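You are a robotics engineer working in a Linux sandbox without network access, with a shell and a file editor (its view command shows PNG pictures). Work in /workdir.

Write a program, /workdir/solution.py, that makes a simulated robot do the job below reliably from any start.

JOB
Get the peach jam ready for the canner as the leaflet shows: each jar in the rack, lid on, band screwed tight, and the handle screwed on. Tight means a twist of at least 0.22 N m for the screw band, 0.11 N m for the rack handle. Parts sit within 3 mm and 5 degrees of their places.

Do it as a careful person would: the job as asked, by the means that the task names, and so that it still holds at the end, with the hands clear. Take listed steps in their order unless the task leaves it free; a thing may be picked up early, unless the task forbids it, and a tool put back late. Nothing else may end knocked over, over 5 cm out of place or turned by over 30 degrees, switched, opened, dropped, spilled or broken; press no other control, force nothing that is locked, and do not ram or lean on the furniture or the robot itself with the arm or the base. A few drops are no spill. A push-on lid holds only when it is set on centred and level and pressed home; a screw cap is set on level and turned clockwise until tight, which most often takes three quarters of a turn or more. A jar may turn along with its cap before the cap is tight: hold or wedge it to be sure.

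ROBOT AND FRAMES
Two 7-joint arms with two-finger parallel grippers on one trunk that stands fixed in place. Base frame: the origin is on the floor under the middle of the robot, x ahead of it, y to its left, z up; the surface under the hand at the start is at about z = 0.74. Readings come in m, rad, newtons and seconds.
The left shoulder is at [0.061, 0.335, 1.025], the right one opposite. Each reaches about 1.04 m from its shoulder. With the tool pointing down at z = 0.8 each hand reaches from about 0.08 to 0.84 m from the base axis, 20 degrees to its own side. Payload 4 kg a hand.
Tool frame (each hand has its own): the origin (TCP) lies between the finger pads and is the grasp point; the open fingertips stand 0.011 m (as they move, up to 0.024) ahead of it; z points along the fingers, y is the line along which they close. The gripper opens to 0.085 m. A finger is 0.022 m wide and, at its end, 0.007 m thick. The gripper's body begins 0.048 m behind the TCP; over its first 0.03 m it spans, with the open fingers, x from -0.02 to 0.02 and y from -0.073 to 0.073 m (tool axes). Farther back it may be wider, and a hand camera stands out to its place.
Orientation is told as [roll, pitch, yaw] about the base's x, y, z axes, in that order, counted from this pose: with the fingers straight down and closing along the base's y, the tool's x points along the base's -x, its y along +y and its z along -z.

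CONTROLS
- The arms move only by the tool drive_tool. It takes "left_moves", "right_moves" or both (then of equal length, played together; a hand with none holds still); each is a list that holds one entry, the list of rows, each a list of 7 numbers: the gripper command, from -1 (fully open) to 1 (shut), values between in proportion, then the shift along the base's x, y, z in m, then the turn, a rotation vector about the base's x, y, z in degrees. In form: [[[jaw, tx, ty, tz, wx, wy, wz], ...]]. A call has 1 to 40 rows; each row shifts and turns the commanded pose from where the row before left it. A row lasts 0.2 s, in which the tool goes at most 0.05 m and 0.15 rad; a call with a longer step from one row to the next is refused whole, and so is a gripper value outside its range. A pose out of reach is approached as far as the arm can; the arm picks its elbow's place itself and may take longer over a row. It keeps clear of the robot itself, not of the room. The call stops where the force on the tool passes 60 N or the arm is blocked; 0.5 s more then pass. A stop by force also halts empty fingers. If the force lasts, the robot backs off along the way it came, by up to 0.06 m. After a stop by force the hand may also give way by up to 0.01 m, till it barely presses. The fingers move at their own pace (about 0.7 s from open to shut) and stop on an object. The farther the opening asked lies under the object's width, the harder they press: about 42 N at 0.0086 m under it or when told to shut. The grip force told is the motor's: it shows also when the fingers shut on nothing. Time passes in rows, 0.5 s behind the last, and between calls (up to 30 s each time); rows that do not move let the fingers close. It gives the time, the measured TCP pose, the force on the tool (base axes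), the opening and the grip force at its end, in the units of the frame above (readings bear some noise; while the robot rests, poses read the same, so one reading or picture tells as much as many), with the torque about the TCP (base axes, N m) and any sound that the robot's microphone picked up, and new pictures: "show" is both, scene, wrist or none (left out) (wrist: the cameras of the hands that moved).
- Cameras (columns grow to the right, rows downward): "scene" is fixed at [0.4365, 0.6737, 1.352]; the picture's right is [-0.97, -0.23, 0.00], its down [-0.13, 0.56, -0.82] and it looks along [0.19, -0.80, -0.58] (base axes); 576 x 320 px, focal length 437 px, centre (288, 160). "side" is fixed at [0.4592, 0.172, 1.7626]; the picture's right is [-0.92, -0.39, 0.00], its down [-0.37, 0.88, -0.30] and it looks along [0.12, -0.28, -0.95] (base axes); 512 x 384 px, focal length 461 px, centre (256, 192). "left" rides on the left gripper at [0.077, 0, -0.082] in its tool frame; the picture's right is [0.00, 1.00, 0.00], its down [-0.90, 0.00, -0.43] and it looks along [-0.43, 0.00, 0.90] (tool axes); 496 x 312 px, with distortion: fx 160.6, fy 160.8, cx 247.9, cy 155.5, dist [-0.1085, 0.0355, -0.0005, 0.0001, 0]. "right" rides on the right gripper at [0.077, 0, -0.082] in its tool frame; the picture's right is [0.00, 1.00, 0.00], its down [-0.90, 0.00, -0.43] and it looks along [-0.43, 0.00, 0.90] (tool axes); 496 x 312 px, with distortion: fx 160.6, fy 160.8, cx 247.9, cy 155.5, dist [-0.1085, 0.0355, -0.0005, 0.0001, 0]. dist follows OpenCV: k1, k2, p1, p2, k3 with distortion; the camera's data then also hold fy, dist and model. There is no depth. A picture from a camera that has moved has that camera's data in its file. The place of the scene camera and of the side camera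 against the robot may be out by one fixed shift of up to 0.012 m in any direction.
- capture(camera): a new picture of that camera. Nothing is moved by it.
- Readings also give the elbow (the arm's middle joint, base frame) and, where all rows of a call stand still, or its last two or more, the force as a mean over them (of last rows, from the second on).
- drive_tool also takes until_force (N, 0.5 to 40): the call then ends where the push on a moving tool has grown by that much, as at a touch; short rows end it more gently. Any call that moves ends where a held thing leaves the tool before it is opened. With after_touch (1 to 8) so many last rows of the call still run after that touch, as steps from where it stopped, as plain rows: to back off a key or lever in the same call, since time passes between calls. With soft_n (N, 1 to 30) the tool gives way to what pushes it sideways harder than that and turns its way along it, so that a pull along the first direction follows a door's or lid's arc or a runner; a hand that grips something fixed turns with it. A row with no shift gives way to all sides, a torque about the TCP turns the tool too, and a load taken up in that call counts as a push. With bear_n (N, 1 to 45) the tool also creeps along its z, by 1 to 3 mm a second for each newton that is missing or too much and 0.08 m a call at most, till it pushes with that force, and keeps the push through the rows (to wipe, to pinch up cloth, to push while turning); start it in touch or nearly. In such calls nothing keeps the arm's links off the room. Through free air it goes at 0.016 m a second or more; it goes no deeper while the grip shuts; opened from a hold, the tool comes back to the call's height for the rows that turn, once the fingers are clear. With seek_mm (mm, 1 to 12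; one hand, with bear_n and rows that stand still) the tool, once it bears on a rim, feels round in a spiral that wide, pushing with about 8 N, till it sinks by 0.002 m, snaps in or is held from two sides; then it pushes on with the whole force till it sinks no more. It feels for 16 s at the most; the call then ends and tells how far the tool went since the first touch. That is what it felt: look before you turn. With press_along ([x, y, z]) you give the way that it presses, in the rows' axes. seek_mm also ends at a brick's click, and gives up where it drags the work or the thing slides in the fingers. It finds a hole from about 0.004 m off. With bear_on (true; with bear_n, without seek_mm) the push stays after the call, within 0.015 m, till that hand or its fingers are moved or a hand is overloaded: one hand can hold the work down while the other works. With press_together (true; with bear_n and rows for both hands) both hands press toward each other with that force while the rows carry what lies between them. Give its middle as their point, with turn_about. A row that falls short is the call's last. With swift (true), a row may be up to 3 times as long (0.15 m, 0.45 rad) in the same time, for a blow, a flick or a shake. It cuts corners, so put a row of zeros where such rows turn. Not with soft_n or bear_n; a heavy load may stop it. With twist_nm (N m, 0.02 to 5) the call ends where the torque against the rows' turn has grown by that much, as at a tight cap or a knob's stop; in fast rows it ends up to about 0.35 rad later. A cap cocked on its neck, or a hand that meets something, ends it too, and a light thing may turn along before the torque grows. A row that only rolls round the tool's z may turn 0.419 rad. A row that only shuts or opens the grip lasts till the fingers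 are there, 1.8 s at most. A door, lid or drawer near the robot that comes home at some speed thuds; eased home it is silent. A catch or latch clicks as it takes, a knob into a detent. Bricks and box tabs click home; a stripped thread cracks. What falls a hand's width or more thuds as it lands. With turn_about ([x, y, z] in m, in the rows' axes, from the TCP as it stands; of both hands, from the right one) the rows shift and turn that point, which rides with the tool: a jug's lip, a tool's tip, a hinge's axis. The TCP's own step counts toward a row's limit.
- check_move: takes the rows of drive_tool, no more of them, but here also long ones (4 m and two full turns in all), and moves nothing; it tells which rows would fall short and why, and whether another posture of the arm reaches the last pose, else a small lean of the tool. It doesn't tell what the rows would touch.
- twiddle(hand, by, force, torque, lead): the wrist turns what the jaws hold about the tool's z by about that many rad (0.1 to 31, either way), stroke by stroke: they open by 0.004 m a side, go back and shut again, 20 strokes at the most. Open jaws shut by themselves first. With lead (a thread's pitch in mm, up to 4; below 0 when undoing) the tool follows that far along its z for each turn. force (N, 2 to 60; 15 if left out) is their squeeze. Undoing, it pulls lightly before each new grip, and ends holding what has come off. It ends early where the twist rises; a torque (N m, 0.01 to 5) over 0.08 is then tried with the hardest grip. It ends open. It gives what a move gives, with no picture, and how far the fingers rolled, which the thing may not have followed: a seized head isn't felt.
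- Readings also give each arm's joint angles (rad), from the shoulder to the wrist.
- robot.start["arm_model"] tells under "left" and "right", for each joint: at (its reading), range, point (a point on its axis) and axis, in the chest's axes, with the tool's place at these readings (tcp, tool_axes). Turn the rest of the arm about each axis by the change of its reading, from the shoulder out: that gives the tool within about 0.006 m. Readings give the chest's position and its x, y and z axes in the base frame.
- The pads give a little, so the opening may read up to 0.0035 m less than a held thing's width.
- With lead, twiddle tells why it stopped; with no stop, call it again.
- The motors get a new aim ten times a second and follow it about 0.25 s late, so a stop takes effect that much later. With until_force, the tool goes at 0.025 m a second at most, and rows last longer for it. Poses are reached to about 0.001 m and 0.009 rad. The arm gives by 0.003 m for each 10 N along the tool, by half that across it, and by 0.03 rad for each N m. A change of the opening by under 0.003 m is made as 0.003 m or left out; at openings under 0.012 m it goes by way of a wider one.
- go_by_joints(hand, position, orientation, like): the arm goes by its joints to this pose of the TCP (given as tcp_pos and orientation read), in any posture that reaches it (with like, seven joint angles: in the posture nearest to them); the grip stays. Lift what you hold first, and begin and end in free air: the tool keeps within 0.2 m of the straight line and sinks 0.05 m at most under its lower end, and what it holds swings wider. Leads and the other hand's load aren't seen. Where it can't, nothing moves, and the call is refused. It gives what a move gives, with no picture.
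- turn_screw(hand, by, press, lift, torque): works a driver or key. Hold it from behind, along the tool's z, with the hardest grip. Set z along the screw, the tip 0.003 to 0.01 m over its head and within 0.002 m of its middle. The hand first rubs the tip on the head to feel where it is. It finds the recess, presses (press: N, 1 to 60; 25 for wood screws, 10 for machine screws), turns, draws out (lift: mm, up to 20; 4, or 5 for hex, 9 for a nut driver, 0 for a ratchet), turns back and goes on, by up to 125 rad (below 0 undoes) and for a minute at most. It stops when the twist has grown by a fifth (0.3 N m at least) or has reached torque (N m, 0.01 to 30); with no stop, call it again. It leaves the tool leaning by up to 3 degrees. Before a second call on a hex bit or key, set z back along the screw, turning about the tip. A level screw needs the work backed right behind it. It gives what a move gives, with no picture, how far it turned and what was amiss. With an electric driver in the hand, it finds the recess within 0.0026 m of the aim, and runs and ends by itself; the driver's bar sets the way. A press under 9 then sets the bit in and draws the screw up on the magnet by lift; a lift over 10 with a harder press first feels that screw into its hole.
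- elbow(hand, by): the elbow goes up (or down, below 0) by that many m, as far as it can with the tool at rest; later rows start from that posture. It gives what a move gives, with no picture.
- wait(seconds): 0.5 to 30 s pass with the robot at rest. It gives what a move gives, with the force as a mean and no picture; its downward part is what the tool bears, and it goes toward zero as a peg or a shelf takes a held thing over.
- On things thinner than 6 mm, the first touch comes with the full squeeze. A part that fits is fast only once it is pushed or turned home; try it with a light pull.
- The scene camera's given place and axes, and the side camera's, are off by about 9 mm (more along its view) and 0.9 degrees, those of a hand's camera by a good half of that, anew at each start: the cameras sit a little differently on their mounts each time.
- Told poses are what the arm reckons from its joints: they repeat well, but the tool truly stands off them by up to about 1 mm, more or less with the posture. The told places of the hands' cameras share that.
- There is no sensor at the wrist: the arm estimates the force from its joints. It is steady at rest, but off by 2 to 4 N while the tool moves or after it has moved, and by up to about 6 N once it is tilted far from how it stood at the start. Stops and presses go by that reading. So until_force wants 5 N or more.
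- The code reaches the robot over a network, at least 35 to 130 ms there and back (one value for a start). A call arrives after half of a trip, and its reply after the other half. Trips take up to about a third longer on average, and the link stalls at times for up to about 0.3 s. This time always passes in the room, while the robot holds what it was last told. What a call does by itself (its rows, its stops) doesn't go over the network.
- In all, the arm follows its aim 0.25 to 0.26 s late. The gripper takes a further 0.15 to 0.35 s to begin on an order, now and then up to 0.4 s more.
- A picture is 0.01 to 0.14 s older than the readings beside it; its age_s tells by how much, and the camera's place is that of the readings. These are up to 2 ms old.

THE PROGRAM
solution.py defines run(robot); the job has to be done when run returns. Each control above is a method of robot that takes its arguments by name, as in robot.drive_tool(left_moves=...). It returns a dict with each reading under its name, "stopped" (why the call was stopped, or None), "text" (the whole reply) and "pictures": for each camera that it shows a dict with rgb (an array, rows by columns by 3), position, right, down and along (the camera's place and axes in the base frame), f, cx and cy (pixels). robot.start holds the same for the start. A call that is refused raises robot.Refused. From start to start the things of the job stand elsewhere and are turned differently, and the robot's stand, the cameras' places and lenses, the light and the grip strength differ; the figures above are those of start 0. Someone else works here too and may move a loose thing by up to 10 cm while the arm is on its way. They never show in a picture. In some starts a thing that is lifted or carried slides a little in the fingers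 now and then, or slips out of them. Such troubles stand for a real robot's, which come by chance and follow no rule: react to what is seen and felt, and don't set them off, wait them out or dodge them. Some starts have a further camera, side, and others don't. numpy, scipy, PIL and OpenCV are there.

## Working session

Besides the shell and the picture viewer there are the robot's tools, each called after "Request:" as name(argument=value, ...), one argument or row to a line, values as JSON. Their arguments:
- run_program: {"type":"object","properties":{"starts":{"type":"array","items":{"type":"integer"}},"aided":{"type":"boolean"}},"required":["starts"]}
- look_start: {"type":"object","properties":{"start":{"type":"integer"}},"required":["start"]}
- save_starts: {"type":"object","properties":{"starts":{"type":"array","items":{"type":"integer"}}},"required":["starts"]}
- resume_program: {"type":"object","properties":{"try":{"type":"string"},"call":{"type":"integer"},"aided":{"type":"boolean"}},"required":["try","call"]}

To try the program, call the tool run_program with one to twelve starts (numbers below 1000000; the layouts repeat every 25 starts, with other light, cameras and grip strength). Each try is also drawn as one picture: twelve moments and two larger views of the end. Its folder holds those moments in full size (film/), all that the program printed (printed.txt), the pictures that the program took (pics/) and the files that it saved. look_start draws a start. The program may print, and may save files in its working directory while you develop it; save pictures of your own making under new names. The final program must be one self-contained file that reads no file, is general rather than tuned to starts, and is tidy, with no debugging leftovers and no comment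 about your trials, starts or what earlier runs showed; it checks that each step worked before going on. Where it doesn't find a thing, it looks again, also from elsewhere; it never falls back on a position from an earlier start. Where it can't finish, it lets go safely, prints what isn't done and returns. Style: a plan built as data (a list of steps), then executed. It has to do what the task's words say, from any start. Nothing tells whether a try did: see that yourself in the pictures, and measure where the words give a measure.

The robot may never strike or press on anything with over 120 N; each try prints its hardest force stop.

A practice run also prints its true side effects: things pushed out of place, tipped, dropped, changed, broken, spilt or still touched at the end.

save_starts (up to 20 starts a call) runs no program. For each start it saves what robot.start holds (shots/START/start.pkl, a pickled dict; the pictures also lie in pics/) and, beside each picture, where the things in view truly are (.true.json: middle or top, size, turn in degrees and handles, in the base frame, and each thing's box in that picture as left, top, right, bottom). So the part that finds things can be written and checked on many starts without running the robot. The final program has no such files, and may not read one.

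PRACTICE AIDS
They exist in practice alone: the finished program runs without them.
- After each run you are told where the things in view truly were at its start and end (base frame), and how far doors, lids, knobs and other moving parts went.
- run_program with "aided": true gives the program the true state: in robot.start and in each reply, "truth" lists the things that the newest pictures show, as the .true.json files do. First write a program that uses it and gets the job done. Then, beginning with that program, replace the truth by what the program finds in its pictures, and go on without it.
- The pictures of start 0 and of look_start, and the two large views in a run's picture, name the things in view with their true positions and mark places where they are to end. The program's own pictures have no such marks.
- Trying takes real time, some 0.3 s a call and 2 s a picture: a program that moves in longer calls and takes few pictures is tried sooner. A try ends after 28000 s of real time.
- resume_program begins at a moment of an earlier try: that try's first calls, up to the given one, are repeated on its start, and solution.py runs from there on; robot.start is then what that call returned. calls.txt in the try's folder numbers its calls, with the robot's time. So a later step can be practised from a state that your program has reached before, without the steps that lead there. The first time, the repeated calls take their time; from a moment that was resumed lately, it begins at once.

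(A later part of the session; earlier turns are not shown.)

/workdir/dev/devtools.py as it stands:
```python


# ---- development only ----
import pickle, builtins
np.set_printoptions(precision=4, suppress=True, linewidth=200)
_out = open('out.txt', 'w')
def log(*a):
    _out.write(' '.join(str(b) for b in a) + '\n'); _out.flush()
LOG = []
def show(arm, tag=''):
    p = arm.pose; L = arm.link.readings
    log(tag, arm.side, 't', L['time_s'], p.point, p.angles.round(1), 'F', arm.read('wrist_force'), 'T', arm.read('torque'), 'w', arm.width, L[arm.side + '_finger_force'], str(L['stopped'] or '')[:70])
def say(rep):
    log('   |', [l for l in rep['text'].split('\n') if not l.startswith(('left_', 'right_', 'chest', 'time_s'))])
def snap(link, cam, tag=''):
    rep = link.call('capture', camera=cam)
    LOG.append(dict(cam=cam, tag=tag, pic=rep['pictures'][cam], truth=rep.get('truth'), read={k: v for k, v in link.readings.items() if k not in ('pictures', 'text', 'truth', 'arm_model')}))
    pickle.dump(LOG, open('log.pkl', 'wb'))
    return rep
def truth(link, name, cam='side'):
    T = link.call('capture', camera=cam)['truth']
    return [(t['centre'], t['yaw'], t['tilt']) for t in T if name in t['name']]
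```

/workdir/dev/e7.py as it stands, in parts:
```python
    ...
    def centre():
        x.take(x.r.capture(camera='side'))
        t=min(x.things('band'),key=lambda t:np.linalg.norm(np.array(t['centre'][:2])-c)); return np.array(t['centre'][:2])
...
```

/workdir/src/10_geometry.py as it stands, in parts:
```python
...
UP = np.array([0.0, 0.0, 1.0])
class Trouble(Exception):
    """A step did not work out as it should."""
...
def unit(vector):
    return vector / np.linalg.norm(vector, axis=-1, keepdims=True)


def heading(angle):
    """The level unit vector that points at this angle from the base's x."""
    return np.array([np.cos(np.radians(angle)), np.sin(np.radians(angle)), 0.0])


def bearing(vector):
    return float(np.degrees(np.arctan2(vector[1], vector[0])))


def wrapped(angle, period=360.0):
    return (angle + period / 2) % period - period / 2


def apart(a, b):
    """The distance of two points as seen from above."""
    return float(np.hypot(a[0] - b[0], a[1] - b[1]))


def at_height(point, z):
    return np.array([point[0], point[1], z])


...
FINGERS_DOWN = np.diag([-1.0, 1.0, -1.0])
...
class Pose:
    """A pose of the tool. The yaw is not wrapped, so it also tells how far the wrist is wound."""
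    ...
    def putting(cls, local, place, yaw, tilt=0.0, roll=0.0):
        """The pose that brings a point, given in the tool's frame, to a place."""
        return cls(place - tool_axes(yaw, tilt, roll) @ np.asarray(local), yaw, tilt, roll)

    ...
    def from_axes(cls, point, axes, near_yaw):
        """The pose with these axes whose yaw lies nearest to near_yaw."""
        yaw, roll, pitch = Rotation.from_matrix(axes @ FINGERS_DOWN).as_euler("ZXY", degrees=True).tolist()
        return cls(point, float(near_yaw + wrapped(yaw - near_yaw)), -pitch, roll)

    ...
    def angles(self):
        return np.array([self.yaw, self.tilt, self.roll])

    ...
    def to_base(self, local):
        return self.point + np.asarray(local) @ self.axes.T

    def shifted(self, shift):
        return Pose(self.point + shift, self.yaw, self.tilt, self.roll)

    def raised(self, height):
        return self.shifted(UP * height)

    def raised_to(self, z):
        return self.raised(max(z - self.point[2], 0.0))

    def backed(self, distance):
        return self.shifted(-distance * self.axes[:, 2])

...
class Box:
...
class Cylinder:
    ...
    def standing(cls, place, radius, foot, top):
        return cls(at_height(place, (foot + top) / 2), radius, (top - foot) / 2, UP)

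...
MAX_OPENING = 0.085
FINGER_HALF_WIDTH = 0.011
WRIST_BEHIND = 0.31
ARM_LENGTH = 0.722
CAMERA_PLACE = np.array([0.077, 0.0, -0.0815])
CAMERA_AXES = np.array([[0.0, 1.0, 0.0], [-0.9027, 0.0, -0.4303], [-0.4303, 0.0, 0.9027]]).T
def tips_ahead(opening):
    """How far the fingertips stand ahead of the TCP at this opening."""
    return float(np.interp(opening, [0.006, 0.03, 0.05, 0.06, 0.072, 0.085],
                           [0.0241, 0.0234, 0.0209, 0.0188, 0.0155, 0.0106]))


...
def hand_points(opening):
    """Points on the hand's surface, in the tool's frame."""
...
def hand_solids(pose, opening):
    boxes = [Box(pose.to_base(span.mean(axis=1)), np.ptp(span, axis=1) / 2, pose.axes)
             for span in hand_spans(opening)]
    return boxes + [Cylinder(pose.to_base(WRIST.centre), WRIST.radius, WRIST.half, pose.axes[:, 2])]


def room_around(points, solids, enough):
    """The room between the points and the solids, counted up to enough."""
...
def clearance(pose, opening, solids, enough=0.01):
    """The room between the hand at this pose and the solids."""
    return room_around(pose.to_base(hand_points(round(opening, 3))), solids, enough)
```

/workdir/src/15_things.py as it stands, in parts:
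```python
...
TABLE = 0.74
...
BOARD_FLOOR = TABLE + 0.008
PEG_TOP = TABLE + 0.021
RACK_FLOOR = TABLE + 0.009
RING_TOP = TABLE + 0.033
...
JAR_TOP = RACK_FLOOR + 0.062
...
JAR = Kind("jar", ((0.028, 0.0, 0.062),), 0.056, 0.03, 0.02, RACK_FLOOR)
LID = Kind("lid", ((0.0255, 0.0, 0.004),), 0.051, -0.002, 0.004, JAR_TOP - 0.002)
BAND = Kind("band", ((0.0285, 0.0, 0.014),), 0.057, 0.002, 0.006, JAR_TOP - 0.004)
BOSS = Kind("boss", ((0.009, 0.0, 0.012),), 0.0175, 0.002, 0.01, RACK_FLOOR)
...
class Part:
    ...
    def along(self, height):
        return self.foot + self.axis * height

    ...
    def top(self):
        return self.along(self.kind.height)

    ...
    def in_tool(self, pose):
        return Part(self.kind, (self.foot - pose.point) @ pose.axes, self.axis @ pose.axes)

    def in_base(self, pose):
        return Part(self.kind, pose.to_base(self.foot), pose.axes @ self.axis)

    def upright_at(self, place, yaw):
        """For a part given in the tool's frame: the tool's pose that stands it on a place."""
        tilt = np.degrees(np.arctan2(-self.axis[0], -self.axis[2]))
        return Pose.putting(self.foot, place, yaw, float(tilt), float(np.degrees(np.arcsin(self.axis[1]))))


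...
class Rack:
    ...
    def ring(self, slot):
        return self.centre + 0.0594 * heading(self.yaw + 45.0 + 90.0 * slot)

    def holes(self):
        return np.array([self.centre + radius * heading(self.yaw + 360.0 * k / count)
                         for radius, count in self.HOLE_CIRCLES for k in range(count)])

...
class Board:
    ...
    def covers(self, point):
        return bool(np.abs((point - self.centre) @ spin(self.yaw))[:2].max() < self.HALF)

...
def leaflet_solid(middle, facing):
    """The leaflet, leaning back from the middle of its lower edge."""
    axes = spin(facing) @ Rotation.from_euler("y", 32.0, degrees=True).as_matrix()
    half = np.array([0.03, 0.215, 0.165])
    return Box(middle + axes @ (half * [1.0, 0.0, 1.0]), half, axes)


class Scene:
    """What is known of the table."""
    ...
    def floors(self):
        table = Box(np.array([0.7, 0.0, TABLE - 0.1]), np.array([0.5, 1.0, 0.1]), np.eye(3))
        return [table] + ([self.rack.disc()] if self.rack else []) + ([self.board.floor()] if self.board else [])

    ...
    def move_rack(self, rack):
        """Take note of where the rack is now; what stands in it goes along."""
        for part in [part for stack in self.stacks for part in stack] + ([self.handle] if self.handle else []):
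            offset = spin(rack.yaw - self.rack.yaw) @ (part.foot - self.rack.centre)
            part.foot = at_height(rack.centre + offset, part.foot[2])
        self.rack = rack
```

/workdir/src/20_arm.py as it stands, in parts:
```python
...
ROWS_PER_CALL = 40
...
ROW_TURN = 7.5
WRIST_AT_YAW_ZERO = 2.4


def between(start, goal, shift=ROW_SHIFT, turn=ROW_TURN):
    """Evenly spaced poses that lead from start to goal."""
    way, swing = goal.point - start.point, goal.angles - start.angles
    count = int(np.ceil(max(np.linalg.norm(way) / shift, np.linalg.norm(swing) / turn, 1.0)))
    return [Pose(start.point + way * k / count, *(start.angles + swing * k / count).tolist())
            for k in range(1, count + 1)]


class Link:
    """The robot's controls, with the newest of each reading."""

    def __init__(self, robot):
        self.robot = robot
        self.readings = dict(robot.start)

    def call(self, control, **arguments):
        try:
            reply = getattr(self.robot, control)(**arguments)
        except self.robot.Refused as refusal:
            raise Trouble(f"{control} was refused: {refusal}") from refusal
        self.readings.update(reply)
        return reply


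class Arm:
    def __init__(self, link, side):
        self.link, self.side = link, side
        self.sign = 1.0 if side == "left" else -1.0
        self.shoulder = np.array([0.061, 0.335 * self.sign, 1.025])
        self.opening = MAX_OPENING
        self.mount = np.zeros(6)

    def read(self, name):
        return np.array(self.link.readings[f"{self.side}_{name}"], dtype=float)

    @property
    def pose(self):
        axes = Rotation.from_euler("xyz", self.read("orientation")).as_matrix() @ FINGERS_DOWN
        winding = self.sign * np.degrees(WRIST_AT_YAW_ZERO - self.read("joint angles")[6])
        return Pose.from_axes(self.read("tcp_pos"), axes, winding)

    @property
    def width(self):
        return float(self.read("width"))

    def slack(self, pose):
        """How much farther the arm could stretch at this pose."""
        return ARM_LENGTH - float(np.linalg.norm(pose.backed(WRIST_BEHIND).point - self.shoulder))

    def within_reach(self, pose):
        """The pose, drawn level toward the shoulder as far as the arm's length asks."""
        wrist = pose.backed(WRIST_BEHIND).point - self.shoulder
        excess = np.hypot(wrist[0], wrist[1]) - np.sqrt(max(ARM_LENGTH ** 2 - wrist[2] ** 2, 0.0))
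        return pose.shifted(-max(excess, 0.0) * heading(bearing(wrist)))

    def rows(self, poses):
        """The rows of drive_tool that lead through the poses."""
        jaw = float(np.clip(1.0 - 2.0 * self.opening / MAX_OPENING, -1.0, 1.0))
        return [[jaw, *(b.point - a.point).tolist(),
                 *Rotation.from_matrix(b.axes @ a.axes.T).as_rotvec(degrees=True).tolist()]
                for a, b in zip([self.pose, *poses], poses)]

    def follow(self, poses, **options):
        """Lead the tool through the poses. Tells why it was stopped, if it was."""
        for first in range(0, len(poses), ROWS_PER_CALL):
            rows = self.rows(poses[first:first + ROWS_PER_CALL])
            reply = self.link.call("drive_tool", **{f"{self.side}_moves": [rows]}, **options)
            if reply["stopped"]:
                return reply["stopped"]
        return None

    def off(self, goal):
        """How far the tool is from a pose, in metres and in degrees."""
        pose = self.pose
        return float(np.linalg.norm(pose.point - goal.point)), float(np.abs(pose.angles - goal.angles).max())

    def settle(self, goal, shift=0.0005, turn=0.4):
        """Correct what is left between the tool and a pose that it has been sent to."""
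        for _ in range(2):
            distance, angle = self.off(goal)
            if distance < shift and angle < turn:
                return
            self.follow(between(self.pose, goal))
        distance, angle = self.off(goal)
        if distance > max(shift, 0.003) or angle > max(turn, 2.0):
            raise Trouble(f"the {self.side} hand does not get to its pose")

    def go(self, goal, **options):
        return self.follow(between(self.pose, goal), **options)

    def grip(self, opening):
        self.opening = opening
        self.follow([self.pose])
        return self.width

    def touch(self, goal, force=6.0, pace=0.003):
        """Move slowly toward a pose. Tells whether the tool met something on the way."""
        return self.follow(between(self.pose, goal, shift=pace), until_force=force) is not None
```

```bash
cd /workdir; python3 - <<'E'
s=open('src/20_arm.py').read()
a=s.index("class Arm:")
s=s[:a]+'''class Arm:
    def __init__(self, link, side):
        self.link, self.side = link, side
        self.sign = 1.0 if side == "left" else -1.0
        self.shoulder = np.array([0.061, 0.335 * self.sign, 1.025])
        self.yaws = [self.sign * yaw for yaw in range(-20, 291, 10)]
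        self.opening = MAX_OPENING
        self.load = None
        self.mount = None

    def read(self, name):
        return np.array(self.link.readings[f"{self.side}_{name}"], dtype=float)

    @property
    def pose(self):
        axes = Rotation.from_euler("xyz", self.read("orientation")).as_matrix() @ FINGERS_DOWN
        winding = self.sign * np.degrees(WRIST_AT_YAW_ZERO - self.read("joint angles")[6])
        return Pose.from_axes(self.read("tcp_pos"), axes, winding)

    @property
    def width(self):
        return float(self.read("width"))

    def holds(self, width):
        return abs(self.width - width) < 0.0035 and float(self.read("finger_force")) > 5.0

    def points(self):
        """Points on the hand and on what it holds, in the tool's frame."""
        if self.load:
            return np.vstack([hand_points(self.load.kind.width), self.load.points()])
        return hand_points(round(self.opening, 3))

    def twist_about(self, centre):
        """The torque on the tool about the vertical through centre."""
        return float(self.read("torque")[2] + np.cross(self.pose.point - centre, self.read("wrist_force"))[2])

    def winding_for(self, yaw):
        """The same yaw, wound so that it lies in the middle of the wrist's range."""
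        return self.sign * 135.0 + wrapped(yaw - self.sign * 135.0)

    def slack(self, pose):
        """How much farther the arm could stretch at this pose."""
        return ARM_LENGTH - float(np.linalg.norm(pose.backed(WRIST_BEHIND).point - self.shoulder))

    def reaches(self, *poses):
        return all(self.slack(pose) >= 0.0 and -25.0 <= self.sign * pose.yaw <= 295.0 for pose in poses)

    def within_reach(self, pose):
        """The pose, drawn level toward the shoulder as far as the arm's length asks."""
        wrist = pose.backed(WRIST_BEHIND).point - self.shoulder
        excess = np.hypot(wrist[0], wrist[1]) - np.sqrt(max(ARM_LENGTH ** 2 - wrist[2] ** 2, 0.0))
        return pose.shifted(-max(excess, 0.0) * heading(bearing(wrist)))

    def rows(self, poses):
        """The rows of drive_tool that lead from each of the poses to the next."""
        jaw = float(np.clip(1.0 - 2.0 * self.opening / MAX_OPENING, -1.0, 1.0))
        return [[jaw, *(b.point - a.point).tolist(),
                 *Rotation.from_matrix(b.axes @ a.axes.T).as_rotvec(degrees=True).tolist()]
                for a, b in zip(poses, poses[1:])]

    def drive(self, rows, **options):
        """Play the rows. Tells why they were stopped, if they were."""
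        return self.link.call("drive_tool", **{f"{self.side}_moves": [rows]}, **options)["stopped"]

    def follow(self, poses, **options):
        """Lead the tool through the poses. Tells why it was stopped, if it was."""
        for first in range(0, len(poses), ROWS_PER_CALL):
            stopped = self.drive(self.rows([self.pose, *poses[first:first + ROWS_PER_CALL]]), **options)
            if stopped:
                return stopped
        return None

    def go(self, *goals):
        """Move through free air, by way of the goals."""
        stopped = self.follow(path_through([self.pose, *goals]))
        if self.load and not self.holds(self.load.kind.width):
            raise Trouble(f"the {self.load.kind.name} has slipped from the {self.side} hand")
        if stopped:
            raise Trouble(f"the {self.side} hand was stopped: {stopped}")

    def is_at(self, goal, shift, turn):
        pose = self.pose
        return np.linalg.norm(pose.point - goal.point) < shift and np.abs(pose.angles - goal.angles).max() < turn

    def go_exactly(self, goal):
        """Move through free air, and correct what is left between the tool and the goal."""
        for _ in range(3):
            if self.is_at(goal, 0.0005, 0.4):
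                return
            self.go(goal)
        if not self.is_at(goal, 0.002, 1.5):
            raise Trouble(f"the {self.side} hand does not get to its pose")

    def grip(self, opening):
        self.opening = opening
        self.drive(self.rows([self.pose] * 2))

    def feel(self, goal, beyond=0.0, force=6.0, pace=0.003):
        """Move slowly to the goal, or on beyond it, up to a touch. Tells how far short of it the tool ends."""
        way = unit(goal.point - self.pose.point)
        for _ in range(2):
            touched = self.follow(between(self.pose, goal.shifted(way * beyond), shift=pace), until_force=force)
            short = float((goal.point - self.pose.point) @ way)
            if not touched or short < 0.002:
                break
        return short
'''
s=s.replace('''class Link:''','''def path_through(corners):
    return [pose for start, goal in zip(corners, corners[1:]) for pose in between(start, goal)]


class Link:''')
open('src/20_arm.py','w').write(s)
E
cat > src/40_bench.py <<'E'


# ---------------------------------------------------------------------------
# Moving about and looking
# ---------------------------------------------------------------------------

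TRAVEL_ROOM = 0.012
LOOK_HEIGHT = 0.065
STRAIGHT_DOWN = -25.5
SURVEY_SPOTS = ((0.52, 0.26), (0.70, 0.22), (0.60, 0.40), (0.42, 0.12), (0.80, 0.36))
CALIBRATION_VIEWS = ((180.0, -25.0, 0.17, 0.0), (125.0, -12.0, 0.2, 0.06), (150.0, -42.0, 0.16, -0.07),
                     (235.0, -15.0, 0.15, -0.05), (200.0, -35.0, 0.24, 0.1))


def looking_at(target, yaw, tilt, distance, aside=0.0):
    """The pose from which the hand's camera sees a target, so far to the right of its picture's middle."""
    return Pose.putting(CAMERA_PLACE + CAMERA_AXES @ [aside, -0.02, distance], target, yaw, tilt)


class Bench:
    """The two arms at the table, and what they know of it."""

    def __init__(self, robot):
        self.link = Link(robot)
        self.left, self.right = Arm(self.link, "left"), Arm(self.link, "right")
        self.scene = Scene()

    def other(self, arm):
        return self.right if arm is self.left else self.left

    def arms_for(self, place):
        """Both arms, the nearer one first."""
        return sorted((self.left, self.right), key=lambda arm: apart(arm.shoulder, place))

    def route(self, arm, goal):
        """The corners of a way to the goal: up, across and down, as low as the things allow."""
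        other = self.other(arm)
        solids = self.scene.solids() + self.scene.floors() + hand_solids(other.pose, other.width)
        start, points = arm.pose, arm.points()
        for height in np.arange(max(start.point[2], goal.point[2]), 1.2, 0.015):
            level = [start.raised_to(height), *between(start.raised_to(height), goal.raised_to(height))]
            level = [arm.within_reach(pose) for pose in level]
            if all(room_around(pose.to_base(points), solids, TRAVEL_ROOM) >= TRAVEL_ROOM for pose in level):
                return [*level, goal]
        raise Trouble(f"the {arm.side} hand has no free way")

    def travel(self, arm, goal):
        arm.go(*self.route(arm, goal))
        if not arm.is_at(goal, 0.004, 2.5):
            arm.go_exactly(goal)

    def rest(self, arm):
        """Take the hand off to its own side."""
        place = np.array([0.42, 0.46 * arm.sign, 1.0])
        if np.linalg.norm(arm.pose.point - place) > 0.02:
            self.travel(arm, Pose(place, arm.sign * float(np.clip(arm.sign * arm.pose.yaw, 120.0, 220.0))))

    def use(self, arm):
        self.rest(self.other(arm))
        return arm

    def look(self, arm):
        picture = self.link.call("capture", camera=arm.side)["pictures"][arm.side]
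        return View(picture, arm.pose, arm.width, arm.mount, arm.load)

    def look_from(self, arm, pose):
        self.travel(arm, arm.within_reach(pose))
        return self.look(arm)

    def overview(self, arm, spot):
        """A picture straight down from high over a spot on the arm's own side."""
        arm.opening = MAX_OPENING
        place = np.array([spot[0], spot[1] * arm.sign, TABLE])
        return self.look_from(self.use(arm), looking_at(place, 180.0 * arm.sign, STRAIGHT_DOWN, 0.33))

    def best_pose(self, arm, poses, opening, solids, near_yaw, least=0.003):
        """Of the poses that the arm reaches, the one with most room and least turning; or None."""
        best, best_score = None, -np.inf
        for pose in poses:
            if arm.reaches(pose, pose.raised(LOOK_HEIGHT)) and clearance(pose, opening, self.scene.floors()) > 0.0005:
                room = min(clearance(pose.raised(up), opening, solids, 0.008) for up in (0.0, 0.02, 0.045))
                score = room * 1000.0 - abs(pose.yaw - near_yaw) / 50.0
                if room >= least and score > best_score:
                    best, best_score = pose, score
        return best
E
cat > src/50_steps.py <<'E'


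# ---------------------------------------------------------------------------
# The steps of the job
# ---------------------------------------------------------------------------

TILTS = (0.0, -9.0, -17.0, -24.0, -30.0, -36.0)
EASY_REACH = 0.63
RACK_PULL = 0.04
THREAD_PITCH = 0.005
BAND_TWIST = 0.38
HOLD_HEIGHT = RACK_FLOOR + 0.0415


class Job(Bench):

    # -- Getting to know the table --

    def find_rack(self):
        for spot, arm in product(SURVEY_SPOTS, (self.left, self.right)):
            self.scene.rack = find_rack(self.overview(arm, (spot[0] + 0.08, spot[1] - 0.16)))
            if self.scene.rack:
                return
        raise Trouble("the rack is not to be seen")

    def calibrate(self, side):
        """Learn how the hand's camera sits on its mount, from pictures of the rack's holes."""
        arm = self.use(getattr(self, side))
        views = [self.look_from(arm, looking_at(self.scene.rack.centre, yaw * arm.sign, tilt, distance, aside))
                 for yaw, tilt, distance, aside in CALIBRATION_VIEWS]
        arm.mount, self.scene.rack = fit_mount(views, self.scene.rack)

    def survey(self, side):
        arm = getattr(self, side)
        for spot in SURVEY_SPOTS[:2]:
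            take_stock(self.overview(arm, spot), self.scene)

    def draw_rack(self):
        """Draw a far rack a little nearer by its boss, so that both hands get round it."""
        rack = self.scene.rack
        pull = min(rack.centre[0] - EASY_REACH, RACK_PULL)
        if pull < 0.008:
            return
        boss = Part(BOSS, rack.centre)
        for arm, tilt in product(self.arms_for(rack.centre), TILTS):
            pose = self.pick_pose(arm, boss, tilt, least=0.002)
            if pose:
                break
        else:
            raise Trouble("no hand gets at the rack's boss")
        self.use(arm).opening = BOSS.opening
        self.travel(arm, pose.raised(LOOK_HEIGHT))
        self.see_rack(self.look(arm))
        pose = pose.shifted(self.scene.rack.centre - boss.foot)
        self.close_on(arm, boss, pose)
        arm.follow(between(arm.pose, pose.shifted(np.array([-pull, 0.0, 0.0005])), shift=0.008))
        arm.grip(BOSS.opening)
        self.scene.move_rack(Rack(self.scene.rack.centre - [pull, 0.0, 0.0], self.scene.rack.yaw))
        arm.go(arm.pose.raised(LOOK_HEIGHT))
        self.see_rack(self.look(arm))

    def see_rack(self, view):
        rack = track_rack(view, self.scene.rack)
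        if rack is None:
            raise Trouble("the rack is not where it was")
        self.scene.move_rack(rack)

    # -- Jars, lids and bands --

    def pick_pose(self, arm, part, tilt, least=0.003):
        """The best pose with this tilt in which the fingers stand round an upright part; or None."""
        kind, scene = part.kind, self.scene
        floor = RACK_FLOOR if apart(part.foot, scene.rack.centre) < Rack.RADIUS + kind.width else TABLE
        floor = max(floor, BOARD_FLOOR if scene.board and scene.board.covers(part.foot) else TABLE)
        corner = FINGER_HALF_WIDTH * np.sin(np.radians(abs(tilt)))
        tips = at_height(part.foot, max(part.foot[2] + kind.grip_height, floor + 0.0018 + corner))
        poses = [Pose.putting([0.0, 0.0, tips_ahead(kind.width)], tips, yaw, tilt) for yaw in arm.yaws]
        return self.best_pose(arm, poses, kind.opening, scene.solids(but=[part]), arm.pose.yaw, least)

    def place_pose(self, arm, held, slot, near_yaw, least=0.003):
        """The best pose that sets a held part in its place; or None."""
        stack = self.scene.stacks[slot]
        place = at_height(stack[-1].foot if stack else self.scene.rack.ring(slot), held.kind.seat)
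        poses = [held.upright_at(place, yaw) for yaw in arm.yaws]
        solids = self.scene.solids(but=stack)
        return self.best_pose(arm, poses, held.kind.opening, solids, near_yaw, least)

    def plan_fetch(self, parts, slot):
        """An arm, one of the parts and a grasp of it, with which the part can also be set in its place."""
        for least, part in product((0.004, 0.0015), parts):
            for arm, tilt in product(self.arms_for(part.foot), TILTS):
                pose = self.pick_pose(arm, part, tilt, least)
                if pose and self.place_pose(arm, part.in_tool(pose), slot, pose.yaw, least):
                    return arm, part, pose
        raise Trouble(f"no hand can bring a {parts[0].kind.name} to its place")

    def close_on(self, arm, part, pose):
        """Lower the open fingers round a part and shut them."""
        arm.go_exactly(pose.raised(part.top[2] + 0.012 - part.foot[2] - max(part.kind.grip_height, 0.0)))
        if arm.feel(pose, pace=0.004) > 0.002:
            raise Trouble(f"the fingers met something on their way round the {part.kind.name}")
        if part.kind is not BOSS:
            seen = measure(self.look(arm), part)
            if seen is None or apart(seen.foot, part.foot) > 0.004:
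                raise Trouble(f"the {part.kind.name} is not between the fingers")
            part.foot = seen.foot
        arm.grip(part.kind.width - part.kind.squeeze)
        if not arm.holds(part.kind.width):
            raise Trouble(f"the fingers did not close on the {part.kind.name}")

    def pick(self, kind, slot):
        parts = sorted(self.scene.parts(kind), key=lambda part: part.foot[0])
        if not parts:
            raise Trouble(f"no {kind.name} is to be seen")
        for _ in range(3):
            arm, part, pose = self.plan_fetch(parts, slot)
            self.use(arm).opening = kind.opening
            self.travel(arm, pose.raised(LOOK_HEIGHT))
            seen = locate(self.look(arm), part, self.scene)
            if seen is None:
                raise Trouble(f"the {kind.name} is not where it was")
            shift, part.foot, parts = seen.foot - part.foot, seen.foot, [part]
            if np.linalg.norm(shift) < 0.003:
                break
        else:
            raise Trouble(f"the {kind.name} does not stay where it is")
        self.close_on(arm, part, pose.shifted(shift))
        arm.load = part.in_tool(arm.pose)
        arm.load.foot[1] = 0.0
        self.scene.loose.remove(part)
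        if kind is LID and part.foot[2] > PEG_TOP - 0.003:
            self.scene.pegs.append(Cylinder.standing(part.foot, 0.013, TABLE, PEG_TOP))
        arm.go(arm.pose.raised(0.035))
        return arm

    def see_load(self, arm, view):
        held = measure_held(view, arm.load)
        if held is None:
            raise Trouble(f"the {arm.load.kind.name} has shifted in the fingers")
        arm.load = held

    def set_down(self, arm, slot):
        kind, stack = arm.load.kind, self.scene.stacks[slot]
        rim = stack[-1].top[2] if stack else RING_TOP
        pose = self.place_pose(arm, arm.load, slot, arm.pose.yaw, least=0.001)
        if pose is None:
            raise Trouble(f"there is no room to set the {kind.name} down")
        view = self.look_from(arm, pose.shifted(0.065 * heading(pose.yaw)).raised(JAR_TOP + 0.025 - kind.seat))
        self.see_load(arm, view)
        if stack:
            under = measure(view, stack[-1])
            if under is None:
                raise Trouble(f"the {stack[-1].kind.name} is not in its place")
            for part in stack:
                part.foot = at_height(under.foot, part.foot[2])
        else:
            self.see_rack(view)
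        place = at_height(stack[-1].foot if stack else self.scene.rack.ring(slot), kind.seat)
        over = rim + 0.008 - kind.seat
        self.travel(arm, arm.load.upright_at(place, pose.yaw).raised(over))
        self.see_load(arm, self.look(arm))
        pose = arm.load.upright_at(place, pose.yaw)
        arm.go_exactly(pose.raised(over))
        short = arm.feel(pose, beyond=0.005, force=5.0, pace=0.002)
        if not arm.holds(kind.width):
            raise Trouble(f"the {kind.name} has slipped from the {arm.side} hand")
        if short > 0.003:
            raise Trouble(f"the {kind.name} does not go down into its place")
        part = Part(kind, at_height(arm.pose.to_base(arm.load.foot), kind.seat))
        arm.load = None
        arm.grip(kind.opening)
        stack.append(part)
        arm.go(arm.pose.raised(LOOK_HEIGHT))
        seen = measure(self.look(arm), part)
        if seen is None or apart(seen.foot, place) > 0.003:
            raise Trouble(f"the {kind.name} does not sit in its place")
        part.foot = seen.foot

    def put(self, kind, slot):
        self.set_down(self.pick(kind, slot), slot)

    # -- Screwing the bands on --

    @staticmethod
    def band_grasp(band, yaw, tilt):
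        corner = FINGER_HALF_WIDTH * np.sin(np.radians(abs(tilt)))
        return Pose.putting([0.0, 0.0, tips_ahead(BAND.width)], band.along(BAND.grip_height + corner), yaw, tilt)

    def plan_strokes(self, slot):
        """The arm, tilt and yaws of the longest stroke that turns this band."""
        stack = self.scene.stacks[slot]
        low = Part(BAND, at_height(stack[-1].foot, BAND.seat - 0.007))
        solids = self.scene.solids(but=stack)
        options = []
        for arm, tilt in product((self.left, self.right), TILTS[:4]):
            run = []
            for yaw in sorted(arm.yaws, reverse=True):
                pose = self.band_grasp(low, yaw, tilt)
                free = arm.reaches(pose.raised(0.02)) and clearance(pose, BAND.opening, solids) > 0.004
                run = [*run, yaw] if free else []
                if len(run) > 3:
                    middle = abs(abs(np.mean(run)) - 170.0)
                    options.append((min(len(run), 20) + tilt / 6.0 - middle / 100.0, arm, tilt, run[0], run[min(len(run), 20) - 1]))
        if not options:
            raise Trouble("no hand can turn the band")
        return max(options, key=lambda option: option[0])[1:]

    def run_down(self, slot):
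        """Turn the band down its thread, pressing on it so that the jar stays still, until it sinks no more."""
        band = self.scene.stacks[slot][-1]
        arm, tilt, first, last = self.plan_strokes(slot)
        self.use(arm).opening = BAND.opening
        seen = measure(self.look_from(arm, self.band_grasp(band, (first + last) / 2, tilt).raised(LOOK_HEIGHT)), band)
        if seen is None:
            raise Trouble("the band is not on its jar")
        band.foot = seen.foot
        self.travel(arm, self.band_grasp(band, first, tilt).raised(0.025))
        if arm.feel(self.band_grasp(band, first, tilt)) > 0.002:
            raise Trouble("the fingers met something on their way round the band")
        stroke, turned = first - last, 0.0
        while True:
            arm.grip(BAND.width - BAND.squeeze)
            if not arm.holds(BAND.width):
                raise Trouble("the fingers did not close on the band")
            start, count = arm.pose, int(np.ceil(stroke / ROW_TURN))
            press = dict(bear_n=8.0, press_along=[0.0, 0.0, -1.0])
            arm.drive(arm.rows([start] * 4), **press)
            height = arm.pose.point[2]
            stopped = arm.drive(arm.rows([start.turned(-stroke * k / count, band.foot) for k in range(count + 1)]), **press)
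            sunk = height - arm.pose.point[2]
            log('   stroke', stroke, round(sunk * 1000, 2), round(start.point[2], 4), round(height, 4), stopped, arm.read('wrist_force'), dev_state(self, arm, band))
            arm.grip(BAND.opening)
            if stopped:
                raise Trouble(f"turning the band was stopped: {stopped}")
            turned += stroke
            band.foot[2] = max(band.foot[2] - sunk, BAND.seat - 0.007)
            if turned > 900.0 or turned > 500.0 and sunk < 0.6 * THREAD_PITCH * stroke / 360.0:
                break
            arm.go(*[self.band_grasp(band, yaw, tilt) for yaw in np.linspace(last, first, count + 1)[1:].tolist()])
            arm.go_exactly(self.band_grasp(band, first, tilt))
        arm.go(arm.pose.raised(0.04))
        if band.foot[2] > BAND.seat - 0.004:
            raise Trouble("the band does not go down its thread")

    def plan_tightening(self, slot):
        """An arm and its pose to hold the jar from the side, and the other one's yaw and tilt to turn the band."""
        stack = self.scene.stacks[slot]
        band = stack[-1]
        solids = [solid for solid in self.scene.solids(but=stack) if apart(solid.centre, band.foot) < 0.3 + solid.extent]
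        solids.append(Box(at_height(band.foot, TABLE), np.array([0.5, 0.5, 0.011]), np.eye(3)))
        solids.remove(min(solids[:-1], key=lambda solid: apart(solid.centre, band.foot)))
        holds = []
        for holder, side, tilt in product((self.left, self.right), range(42, 139, 6), (44.0, 48.0, 52.0, 56.0)):
            place = at_height(band.foot, HOLD_HEIGHT) + 0.001 * heading(side * holder.sign)
            hold = Pose.putting([-FINGER_HALF_WIDTH, 0.0, tips_ahead(JAR.width)], place, (side + 180.0) * holder.sign, tilt)
            if holder.reaches(hold, hold.backed(0.05)):
                holds.append((clearance(hold, 0.066, solids, 0.008), holder, hold))
        best = (0.001, None)
        for hold_room, holder, hold in sorted(holds, key=lambda entry: -entry[0]):
            if hold_room <= best[0]:
                break
            turner, around = self.other(holder), solids + hand_solids(hold, JAR.width)
            for aside, tilt in product((0.0, -10.0, 10.0, -20.0, 20.0), (30.0, 36.0, 24.0, 42.0)):
                yaw = turner.winding_for(hold.yaw + 180.0 + aside)
                ends = [self.band_grasp(band, yaw + end, tilt) for end in (8.0, -8.0)]
                if turner.reaches(*ends, ends[0].backed(0.05)):
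                    room = min(clearance(end, 0.066, around, hold_room) for end in ends)
                    if room > best[0]:
                        best = (room, (holder, hold, ends[0]))
        if best[1] is None:
            raise Trouble("the two hands have no room round the jar")
        log('   tighten plan', round(best[0] * 1000, 1), best[1][0].side, best[1][1].angles, best[1][2].angles)
        return best[1]

    def tighten(self, slot):
        """One hand holds the jar and feels the twist, while the other one turns the band."""
        band = self.scene.stacks[slot][-1]
        holder, hold, grasp = self.plan_tightening(slot)
        turner = self.other(holder)
        holder.opening = turner.opening = 0.066
        self.travel(self.use(holder), hold.backed(0.05))
        holder.go_exactly(hold.backed(0.035))
        if holder.feel(hold, pace=0.004) > 0.002:
            raise Trouble("the fingers met something on their way round the jar")
        holder.grip(0.0)
        show(holder, '   hold')
        if not holder.holds(JAR.width):
            raise Trouble("the fingers did not close on the jar")
        self.travel(turner, grasp.backed(0.05))
        turner.go_exactly(grasp.backed(0.022))
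        if turner.feel(grasp, pace=0.004) > 0.002:
            raise Trouble("the fingers met something on their way round the band")
        tight = False
        for _ in range(12):
            turner.grip(0.0)
            if not turner.holds(BAND.width):
                raise Trouble("the fingers did not close on the band")
            tight = self.twist(turner, holder, band.foot)
            turner.grip(0.066)
            if tight:
                break
            turner.go_exactly(grasp)
        turner.go(turner.pose.backed(0.05))
        holder.grip(0.066)
        holder.go(holder.pose.backed(0.05))
        if not tight:
            raise Trouble("the band does not get tight")

    def twist(self, turner, holder, centre):
        """One short stroke, step by step. Tells whether the holding hand has felt the full twist."""
        pose = turner.pose
        turner.drive(turner.rows([pose] * 3))
        slack, twist, turned = holder.twist_about(centre), 0.0, 0.0
        trace = []
        while turned < 16.0 and twist < BAND_TWIST:
            step = 4.0 if twist < 0.1 else 2.0
            after = pose.turned(-step, centre)
            turner.drive(turner.rows([pose, after, after, after]))
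            pose, turned, twist = after, turned + step, slack - holder.twist_about(centre)
            trace.append(round(twist, 2))
        log('   twist', round(slack, 2), trace, dev_state(self, turner, Part(BAND, centre)))
        return twist >= BAND_TWIST
E
cat > src/60_run.py <<'E'


def run(robot):
    job = Job(robot)
    plan = [(job.find_rack,), (job.calibrate, "left"), (job.survey, "left"), (job.calibrate, "right"), (job.survey, "right"), (job.draw_rack,)]
    for step, *arguments in plan:
        dev_step(job, step, arguments)
    rack = job.scene.rack
    slots = sorted(range(4), key=lambda slot: -rack.ring(slot)[0])
    plan = [(job.put, kind, slot) for kind in (JAR, LID) for slot in slots]
    for slot in slots:
        plan += [(job.put, BAND, slot), (job.run_down, slot)]
    plan += [(job.tighten, slot) for slot in sorted(slots, key=lambda slot: rack.ring(slot)[1])]
    for step, *arguments in plan:
        dev_step(job, step, arguments)
    job.rest(job.left); job.rest(job.right)
E
cat > dev/truthsight.py <<'E'


# ---- truth in place of vision (development only) ----
NAMES = {'jar': 'jam jar', 'lid': 'flat canning lid', 'band': 'screw band'}
class View:
    def __init__(self, picture, pose, opening, mount, load):
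        self.pose, self.opening, self.load = pose, opening, load
def _things(view, name):
    return [t for t in view.truth if name in t['name']]
def _part(kind, t):
    return Part(kind, np.array(t['centre']) - UP * kind.height / 2)
def find_rack(view):
    T = _things(view, 'canning rack')
    return Rack(at_height(T[0]['centre'], RACK_FLOOR), wrapped(T[0]['yaw'], 90)) if T else None
def track_rack(view, rack):
    r = find_rack(view)
    if r is None: log('   (rack not in truth)'); return rack
    r.yaw = rack.yaw + wrapped(r.yaw - rack.yaw, 90)
    return r
def fit_mount(views, rack):
    return np.zeros(6), rack
def take_stock(view, scene):
    for kind in (JAR, LID, BAND):
        for t in _things(view, NAMES[kind.name]):
            p = _part(kind, t)
            if all(apart(p.foot, q.foot) > 0.02 for q in scene.loose): scene.loose.append(p)
    for t in _things(view, 'board'): scene.board = Board(at_height(t['centre'], TABLE), t['yaw'])
    scene.leaflet = leaflet_solid(at_height(scene.rack.centre + [0.135, 0, 0], TABLE), 0.0)
def measure(view, part, within=0.008):
    T = sorted([_part(part.kind, t) for t in _things(view, NAMES[part.kind.name])], key=lambda p: apart(p.foot, part.foot))
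    if not T or apart(T[0].foot, part.foot) > within:
        log('   (not in truth)', part.kind.name, part.foot); return part
    if abs(T[0].foot[2] - part.foot[2]) < 0.002: T[0].foot[2] = part.foot[2]
    return T[0]
def locate(view, part, scene):
    T = [_part(part.kind, t) for t in _things(view, NAMES[part.kind.name])]
    T = [p for p in T if all(apart(p.foot, q.foot) > 0.02 for q in scene.loose + sum(scene.stacks, []) if q is not part)]
    if not T: return None
    p = min(T, key=lambda p: apart(p.foot, part.foot))
    if apart(p.foot, part.foot) > 0.003: log('   MOVED', part.foot, p.foot)
    return p
def measure_held(view, held):
    exp = held.in_base(view.pose)
    T = sorted(_things(view, NAMES[held.kind.name]), key=lambda t: np.linalg.norm(_part(held.kind, t).foot - exp.foot))
    if not T or np.linalg.norm(_part(held.kind, T[0]).foot - exp.foot) > 0.02:
        log('   (held not in truth)'); return held
    p = _part(held.kind, T[0]); d = p.foot - exp.foot
    if np.linalg.norm(d) > 0.0015 or T[0]['tilt'] > 1:
        log('   SLID', held.kind.name, d, 'tool', d @ view.pose.axes, 'tilt', T[0]['tilt'])
        q = p.in_tool(view.pose); q.axis = held.axis; return q
    return held
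E
cat > dev/devhooks.py <<'E'


# ---- development hooks ----
import sys, time, traceback
_look = Bench.look
def _dev_look(self, arm):
    rep = self.link.call('capture', camera=arm.side)
    pic = rep['pictures'][arm.side]
    view = View(pic, arm.pose, arm.width, arm.mount, arm.load)
    view.truth = rep.get('truth') or []
    f = sys._getframe(1); tags = []
    while f and len(tags) < 3: tags.append(f.f_code.co_name); f = f.f_back
    pk = lambda p: None if p is None else (p.kind.name, p.foot.copy(), p.axis.copy())
    with open('views.pkl', 'ab') as out:
        pickle.dump(dict(side=arm.side, tag='<'.join(tags), step=STEP[0], pic={**pic, 'rgb': cv2.imencode('.png', pic['rgb'])[1]}, pose=(view.pose.point, *view.pose.angles.tolist()), width=arm.width,
                         mount=arm.mount, load=pk(arm.load), truth=view.truth, t=self.link.readings['time_s'], call=CALLS[0]), out)
    return view
Bench.look = _dev_look
STEP = ['']; CALLS = [0]
_call = Link.call
def _dev_call(self, control, **a):
    rep = _call(self, control, **a); CALLS[0] += 1
    for l in rep['text'].split('\n'):
        if any(w in l for w in ('sound', 'thud', 'crack', 'click', 'short', 'left the', 'leaves', 'blocked')): log('   !', CALLS[0], l[:170])
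    return rep
Link.call = _dev_call
def dev_state(job, arm, part):
    T = job.link.call('capture', camera=arm.side).get('truth') or []
    g = lambda n: min([t for t in T if n in t['name']] or [dict(centre=[0, 0, 0], yaw=0, tilt=0)], key=lambda t: apart(t['centre'], part.foot))
    b, j = g('screw band'), g('jam jar')
    return b['centre'], b['tilt'], 'jar', j['yaw'], 'rel', (b['yaw'] - j['yaw']) % 360
def dev_step(job, step, arguments):
    STEP[0] = step.__name__ + ' ' + ' '.join(getattr(a, 'name', str(a)) for a in arguments)
    log('==', STEP[0], 'call', CALLS[0], 't', job.link.readings['time_s'], 'cpu', round(time.process_time()))
    try:
        step(*arguments)
    except Trouble as trouble:
        log('TROUBLE', trouble, [(f.name, f.lineno) for f in traceback.extract_tb(trouble.__traceback__)][1:])
        for arm in (job.left, job.right): show(arm); log('     j', arm.read('joint angles'))
        raise SystemExit
E
cat > build.sh <<'E'
#!/bin/bash
cd /workdir
case $1 in
 truth) cat src/10_geometry.py src/15_things.py src/20_arm.py dev/truthsight.py src/40_bench.py src/50_steps.py src/60_run.py dev/devtools.py dev/devhooks.py > solution.py;;
 dev) cat src/[1-6]*.py dev/devtools.py dev/devhooks.py > solution.py;;
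 final) cat src/[1-6]*.py > solution.py;;
esac
python3 -c "import runpy;runpy.run_path('/workdir/solution.py')"; rm -f out.txt
E
chmod +x build.sh; ./build.sh truth
```

```text
(no output)
```

Request:
run_program(
  starts=[10],
  aided=true,
)

```text
start 10: the program ran to its end; ended at 25 s after 13 calls; force stops 0; side effects: none; picture: runs/020_start10/film.png
truly, at the start (base frame, m): small canning rack middle [0.704, 0.167, 0.757], turned -87.0 degrees; little peach jam jar middle [0.7, 0.445, 0.775], turned -90.0 degrees; flat canning lid middle [0.6, -0.023, 0.763], turned -92.0 degrees; little peach jam jar middle [0.7, 0.355, 0.775], turned -90.0 degrees; flat canning lid middle [0.597, -0.101, 0.763], turned -92.0 degrees; little peach jam jar middle [0.61, 0.445, 0.775], turned -90.0 degrees; flat canning lid middle [0.678, -0.025, 0.763], turned -92.0 degrees; little peach jam jar middle [0.61, 0.355, 0.775], turned -90.0 degrees; flat canning lid middle [0.675, -0.103, 0.763], turned -92.0 degrees; screw band middle [0.503, -0.211, 0.747], turned -156.0 degrees; screw band middle [0.746, -0.177, 0.755], turned -177.0 degrees; screw band middle [0.756, -0.028, 0.755], turned -92.0 degrees; screw band middle [0.753, -0.106, 0.755], turned -92.0 degrees; rack handle middle [0.814, -0.187, 0.757], turned -136.0 degrees; lid drying board middle [0.675, -0.103, 0.753], turned -92.0 degrees; blue enamel jar tray middle [0.655, 0.4, 0.745], turned -90.0 degrees
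truly, at the end (base frame, m): small canning rack middle [0.704, 0.167, 0.757], turned -87.0 degrees; little peach jam jar middle [0.7, 0.445, 0.775], turned -90.0 degrees; flat canning lid middle [0.6, -0.023, 0.763], turned -92.0 degrees; little peach jam jar middle [0.7, 0.355, 0.775], turned -90.0 degrees; flat canning lid middle [0.597, -0.101, 0.763], turned -92.0 degrees; little peach jam jar middle [0.61, 0.445, 0.775], turned -90.0 degrees; flat canning lid middle [0.678, -0.025, 0.763], turned -92.0 degrees; little peach jam jar middle [0.61, 0.355, 0.775], turned -90.0 degrees; flat canning lid middle [0.675, -0.103, 0.763], turned -92.0 degrees; screw band middle [0.503, -0.211, 0.747], turned -156.0 degrees; screw band middle [0.746, -0.177, 0.755], turned -177.0 degrees; screw band middle [0.756, -0.028, 0.755], turned -92.0 degrees; screw band middle [0.753, -0.106, 0.755], turned -92.0 degrees; rack handle middle [0.814, -0.187, 0.757], turned -136.0 degrees; lid drying board middle [0.675, -0.103, 0.753], turned -92.0 degrees; canning leaflet middle [0.962, 0.177, 0.873], turned -97.0 degrees
```

```bash
cd /workdir; cat runs/020*/out.txt
```

```text
== find_rack  call 0 t 0.0 cpu 0
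== calibrate left call 3 t 11.1 cpu 1
   ! 10 left hand out of reach, approached as far as the arm can: row 10 (row 10: joint 1 at its end (1 is at the shoulder); short by 0.007 m and 0.087 rad)
   ! 11 left hand out of reach, approached as far as the arm can: row 1 (row 1: joint 1 at its end (1 is at the shoulder); short by 0.009 m and 0.105 rad)
   ! 12 left hand out of reach, approached as far as the arm can: row 1 (row 1: joint 1 at its end (1 is at the shoulder); short by 0.009 m and 0.105 rad)
   ! 13 left hand out of reach, approached as far as the arm can: row 1 (row 1: joint 1 at its end (1 is at the shoulder); short by 0.009 m and 0.105 rad)
TROUBLE the left hand does not get to its pose [('calibrate', 719), ('look_from', 672), ('travel', 655), ('go_exactly', 540)]
 left t 25.0 [0.6875 0.1158 0.8021] [210.6 -22.9   0.2] F [-0.1 -0.3 -3.6] T [ 0.07 -0.1   0.02] w 0.0851 0.0 
     j [ 3.063 -1.466  1.58   1.302  1.864  1.66  -1.737]
 right t 25.0 [ 0.4196 -0.4593  1.0001] [-120.1   -0.     0.1] F [ 2.5 -1.9 -1.1] T [ 0.31  0.4  -0.08] w 0.0851 0.1 
     j [-0.469  0.23  -0.15   1.754  0.038  1.159  1.354]
```

```bash
cd /workdir; python3 - <<'E'
s=open('src/20_arm.py').read()
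a=s.index("    def slack(self"); b=s.index("    def rows(self")
s=s[:a]+'''    def overreach(self, pose):
        """How far the pose must be drawn level toward the shoulder (below 0: pushed away) to suit the arm."""
        wrist = pose.backed(WRIST_BEHIND).point - self.shoulder
        farthest = np.sqrt(max(ARM_LENGTH ** 2 - wrist[2] ** 2, 0.0))
        nearest = np.sqrt(max(UPPER_ARM ** 2 - (UPPER_ARM - wrist[2]) ** 2, 0.28 ** 2))
        out = np.hypot(wrist[0], wrist[1])
        return float(out - np.clip(out, nearest, farthest))

    def reaches(self, *poses):
        return all(self.overreach(pose) == 0.0 and -25.0 <= self.sign * pose.yaw <= 295.0 for pose in poses)

    def within_reach(self, pose):
        return pose.shifted(-self.overreach(pose) * heading(bearing(pose.backed(WRIST_BEHIND).point - self.shoulder)))

'''+s[b:]
s=s.replace("WRIST_AT_YAW_ZERO = 2.4\n","WRIST_AT_YAW_ZERO = 2.4\nUPPER_ARM = 0.42\nARM_LENGTH = 0.722\n")
open('src/20_arm.py','w').write(s)
s=open('src/10_geometry.py').read().replace("ARM_LENGTH = 0.722\n","")
open('src/10_geometry.py','w').write(s)
s=open('src/40_bench.py').read()
s=s.replace("[0.42, 0.46 * arm.sign, 1.0]","[0.47, 0.48 * arm.sign, 0.96]")
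s=s.replace('''        self.travel(arm, arm.within_reach(pose))
        return self.look(arm)''','''        """A picture from this pose, or from the nearest one over it that is free and in reach."""
        solids = self.scene.solids() + self.scene.floors()
        pose = arm.within_reach(pose)
        while room_around(pose.to_base(arm.points()), solids, TRAVEL_ROOM) < TRAVEL_ROOM:
            pose = arm.within_reach(pose.raised(0.01))
        self.travel(arm, pose)
        return self.look(arm)''')
s=s.replace('''        """A picture straight down from high over a spot on the arm's own side."""''','''        """A picture from high over a spot on the arm's own side."""''')
s=s.replace("looking_at(place, 180.0 * arm.sign, STRAIGHT_DOWN, 0.33))","looking_at(place, 180.0 * arm.sign, tilt, 0.32))")
s=s.replace("        place = np.array([spot[0], spot[1] * arm.sign, TABLE])\n","        place = np.array([spot[0], spot[1] * arm.sign, TABLE])\n        tilt = float(np.interp(spot[0], [0.5, 0.72], [-8.0, STRAIGHT_DOWN]))\n")
s=s.replace("SURVEY_SPOTS = ((0.52, 0.26), (0.70, 0.22), (0.60, 0.40), (0.42, 0.12), (0.80, 0.36))","SURVEY_SPOTS = ((0.52, 0.28), (0.72, 0.24), (0.62, 0.42), (0.48, 0.1), (0.8, 0.36))")
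open('src/40_bench.py','w').write(s)
s=open('dev/devhooks.py').read()
s=s.replace("'cpu', round(time.process_time()))","'cpu', round(time.process_time()), job.left.read('joint angles').round(1), job.right.read('joint angles').round(1))")
open('dev/devhooks.py','w').write(s)
E
./build.sh truth
```

```text
(no output)
```

Request:
run_program(
  starts=[10],
  aided=true,
)

```text
start 10: the program ran to its end; ended at 25 s after 13 calls; force stops 0; side effects: none; picture: runs/021_start10/film.png
truly, at the start (base frame, m): small canning rack middle [0.704, 0.167, 0.757], turned -87.0 degrees; little peach jam jar middle [0.7, 0.445, 0.775], turned -90.0 degrees; flat canning lid middle [0.6, -0.023, 0.763], turned -92.0 degrees; little peach jam jar middle [0.7, 0.355, 0.775], turned -90.0 degrees; flat canning lid middle [0.597, -0.101, 0.763], turned -92.0 degrees; little peach jam jar middle [0.61, 0.445, 0.775], turned -90.0 degrees; flat canning lid middle [0.678, -0.025, 0.763], turned -92.0 degrees; little peach jam jar middle [0.61, 0.355, 0.775], turned -90.0 degrees; flat canning lid middle [0.675, -0.103, 0.763], turned -92.0 degrees; screw band middle [0.503, -0.211, 0.747], turned -156.0 degrees; screw band middle [0.746, -0.177, 0.755], turned -177.0 degrees; screw band middle [0.756, -0.028, 0.755], turned -92.0 degrees; screw band middle [0.753, -0.106, 0.755], turned -92.0 degrees; rack handle middle [0.814, -0.187, 0.757], turned -136.0 degrees; lid drying board middle [0.675, -0.103, 0.753], turned -92.0 degrees; blue enamel jar tray middle [0.655, 0.4, 0.745], turned -90.0 degrees
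truly, at the end (base frame, m): small canning rack middle [0.704, 0.167, 0.757], turned -87.0 degrees; little peach jam jar middle [0.7, 0.445, 0.775], turned -90.0 degrees; flat canning lid middle [0.6, -0.023, 0.763], turned -92.0 degrees; little peach jam jar middle [0.7, 0.355, 0.775], turned -90.0 degrees; flat canning lid middle [0.597, -0.101, 0.763], turned -92.0 degrees; little peach jam jar middle [0.61, 0.445, 0.775], turned -90.0 degrees; flat canning lid middle [0.678, -0.025, 0.763], turned -92.0 degrees; little peach jam jar middle [0.61, 0.355, 0.775], turned -90.0 degrees; flat canning lid middle [0.675, -0.103, 0.763], turned -92.0 degrees; screw band middle [0.503, -0.211, 0.747], turned -156.0 degrees; screw band middle [0.746, -0.177, 0.755], turned -177.0 degrees; screw band middle [0.756, -0.028, 0.755], turned -92.0 degrees; screw band middle [0.753, -0.106, 0.755], turned -92.0 degrees; rack handle middle [0.814, -0.187, 0.757], turned -136.0 degrees; lid drying board middle [0.675, -0.103, 0.753], turned -92.0 degrees; canning leaflet middle [0.962, 0.177, 0.873], turned -97.0 degrees
```

```bash
cd /workdir; cat runs/021*/out.txt
```

```text
== find_rack  call 0 t 0.0 cpu 1 [ 2.4 -0.8  1.4  1.5  0.8  1.7  2.3] [-0.   0.3 -0.7  1.5  0.2  1.4  2.5]
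== calibrate left call 3 t 11.3 cpu 1 [ 3.  -0.6  2.2  1.6  0.8  1.  -1. ] [-0.4  0.4 -0.1  1.7  0.1  1.1  1.4]
   ! 10 left hand out of reach, approached as far as the arm can: row 10 (row 10: joint 1 at its end (1 is at the shoulder); short by 0.007 m and 0.087 rad)
   ! 11 left hand out of reach, approached as far as the arm can: row 1 (row 1: joint 1 at its end (1 is at the shoulder); short by 0.009 m and 0.105 rad)
   ! 12 left hand out of reach, approached as far as the arm can: row 1 (row 1: joint 1 at its end (1 is at the shoulder); short by 0.009 m and 0.105 rad)
   ! 13 left hand out of reach, approached as far as the arm can: row 1 (row 1: joint 1 at its end (1 is at the shoulder); short by 0.009 m and 0.105 rad)
TROUBLE the left hand does not get to its pose [('calibrate', 727), ('look_from', 679), ('travel', 657), ('go_exactly', 542)]
 left t 24.8 [0.6876 0.1167 0.8058] [210.6 -22.8   0.1] F [ 0.7 -3.2 -2.1] T [0.4  0.06 0.38] w 0.0851 0.1 
     j [ 3.061 -1.461  1.578  1.299  1.855  1.662 -1.731]
 right t 24.8 [ 0.4697 -0.4801  0.9604] [-119.9   -0.2    0. ] F [ 0.9 -2.1 -0.8] T [ 0.21  0.38 -0.11] w 0.0851 0.2 
     j [-0.445  0.389 -0.124  1.665  0.051  1.091  1.356]
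```

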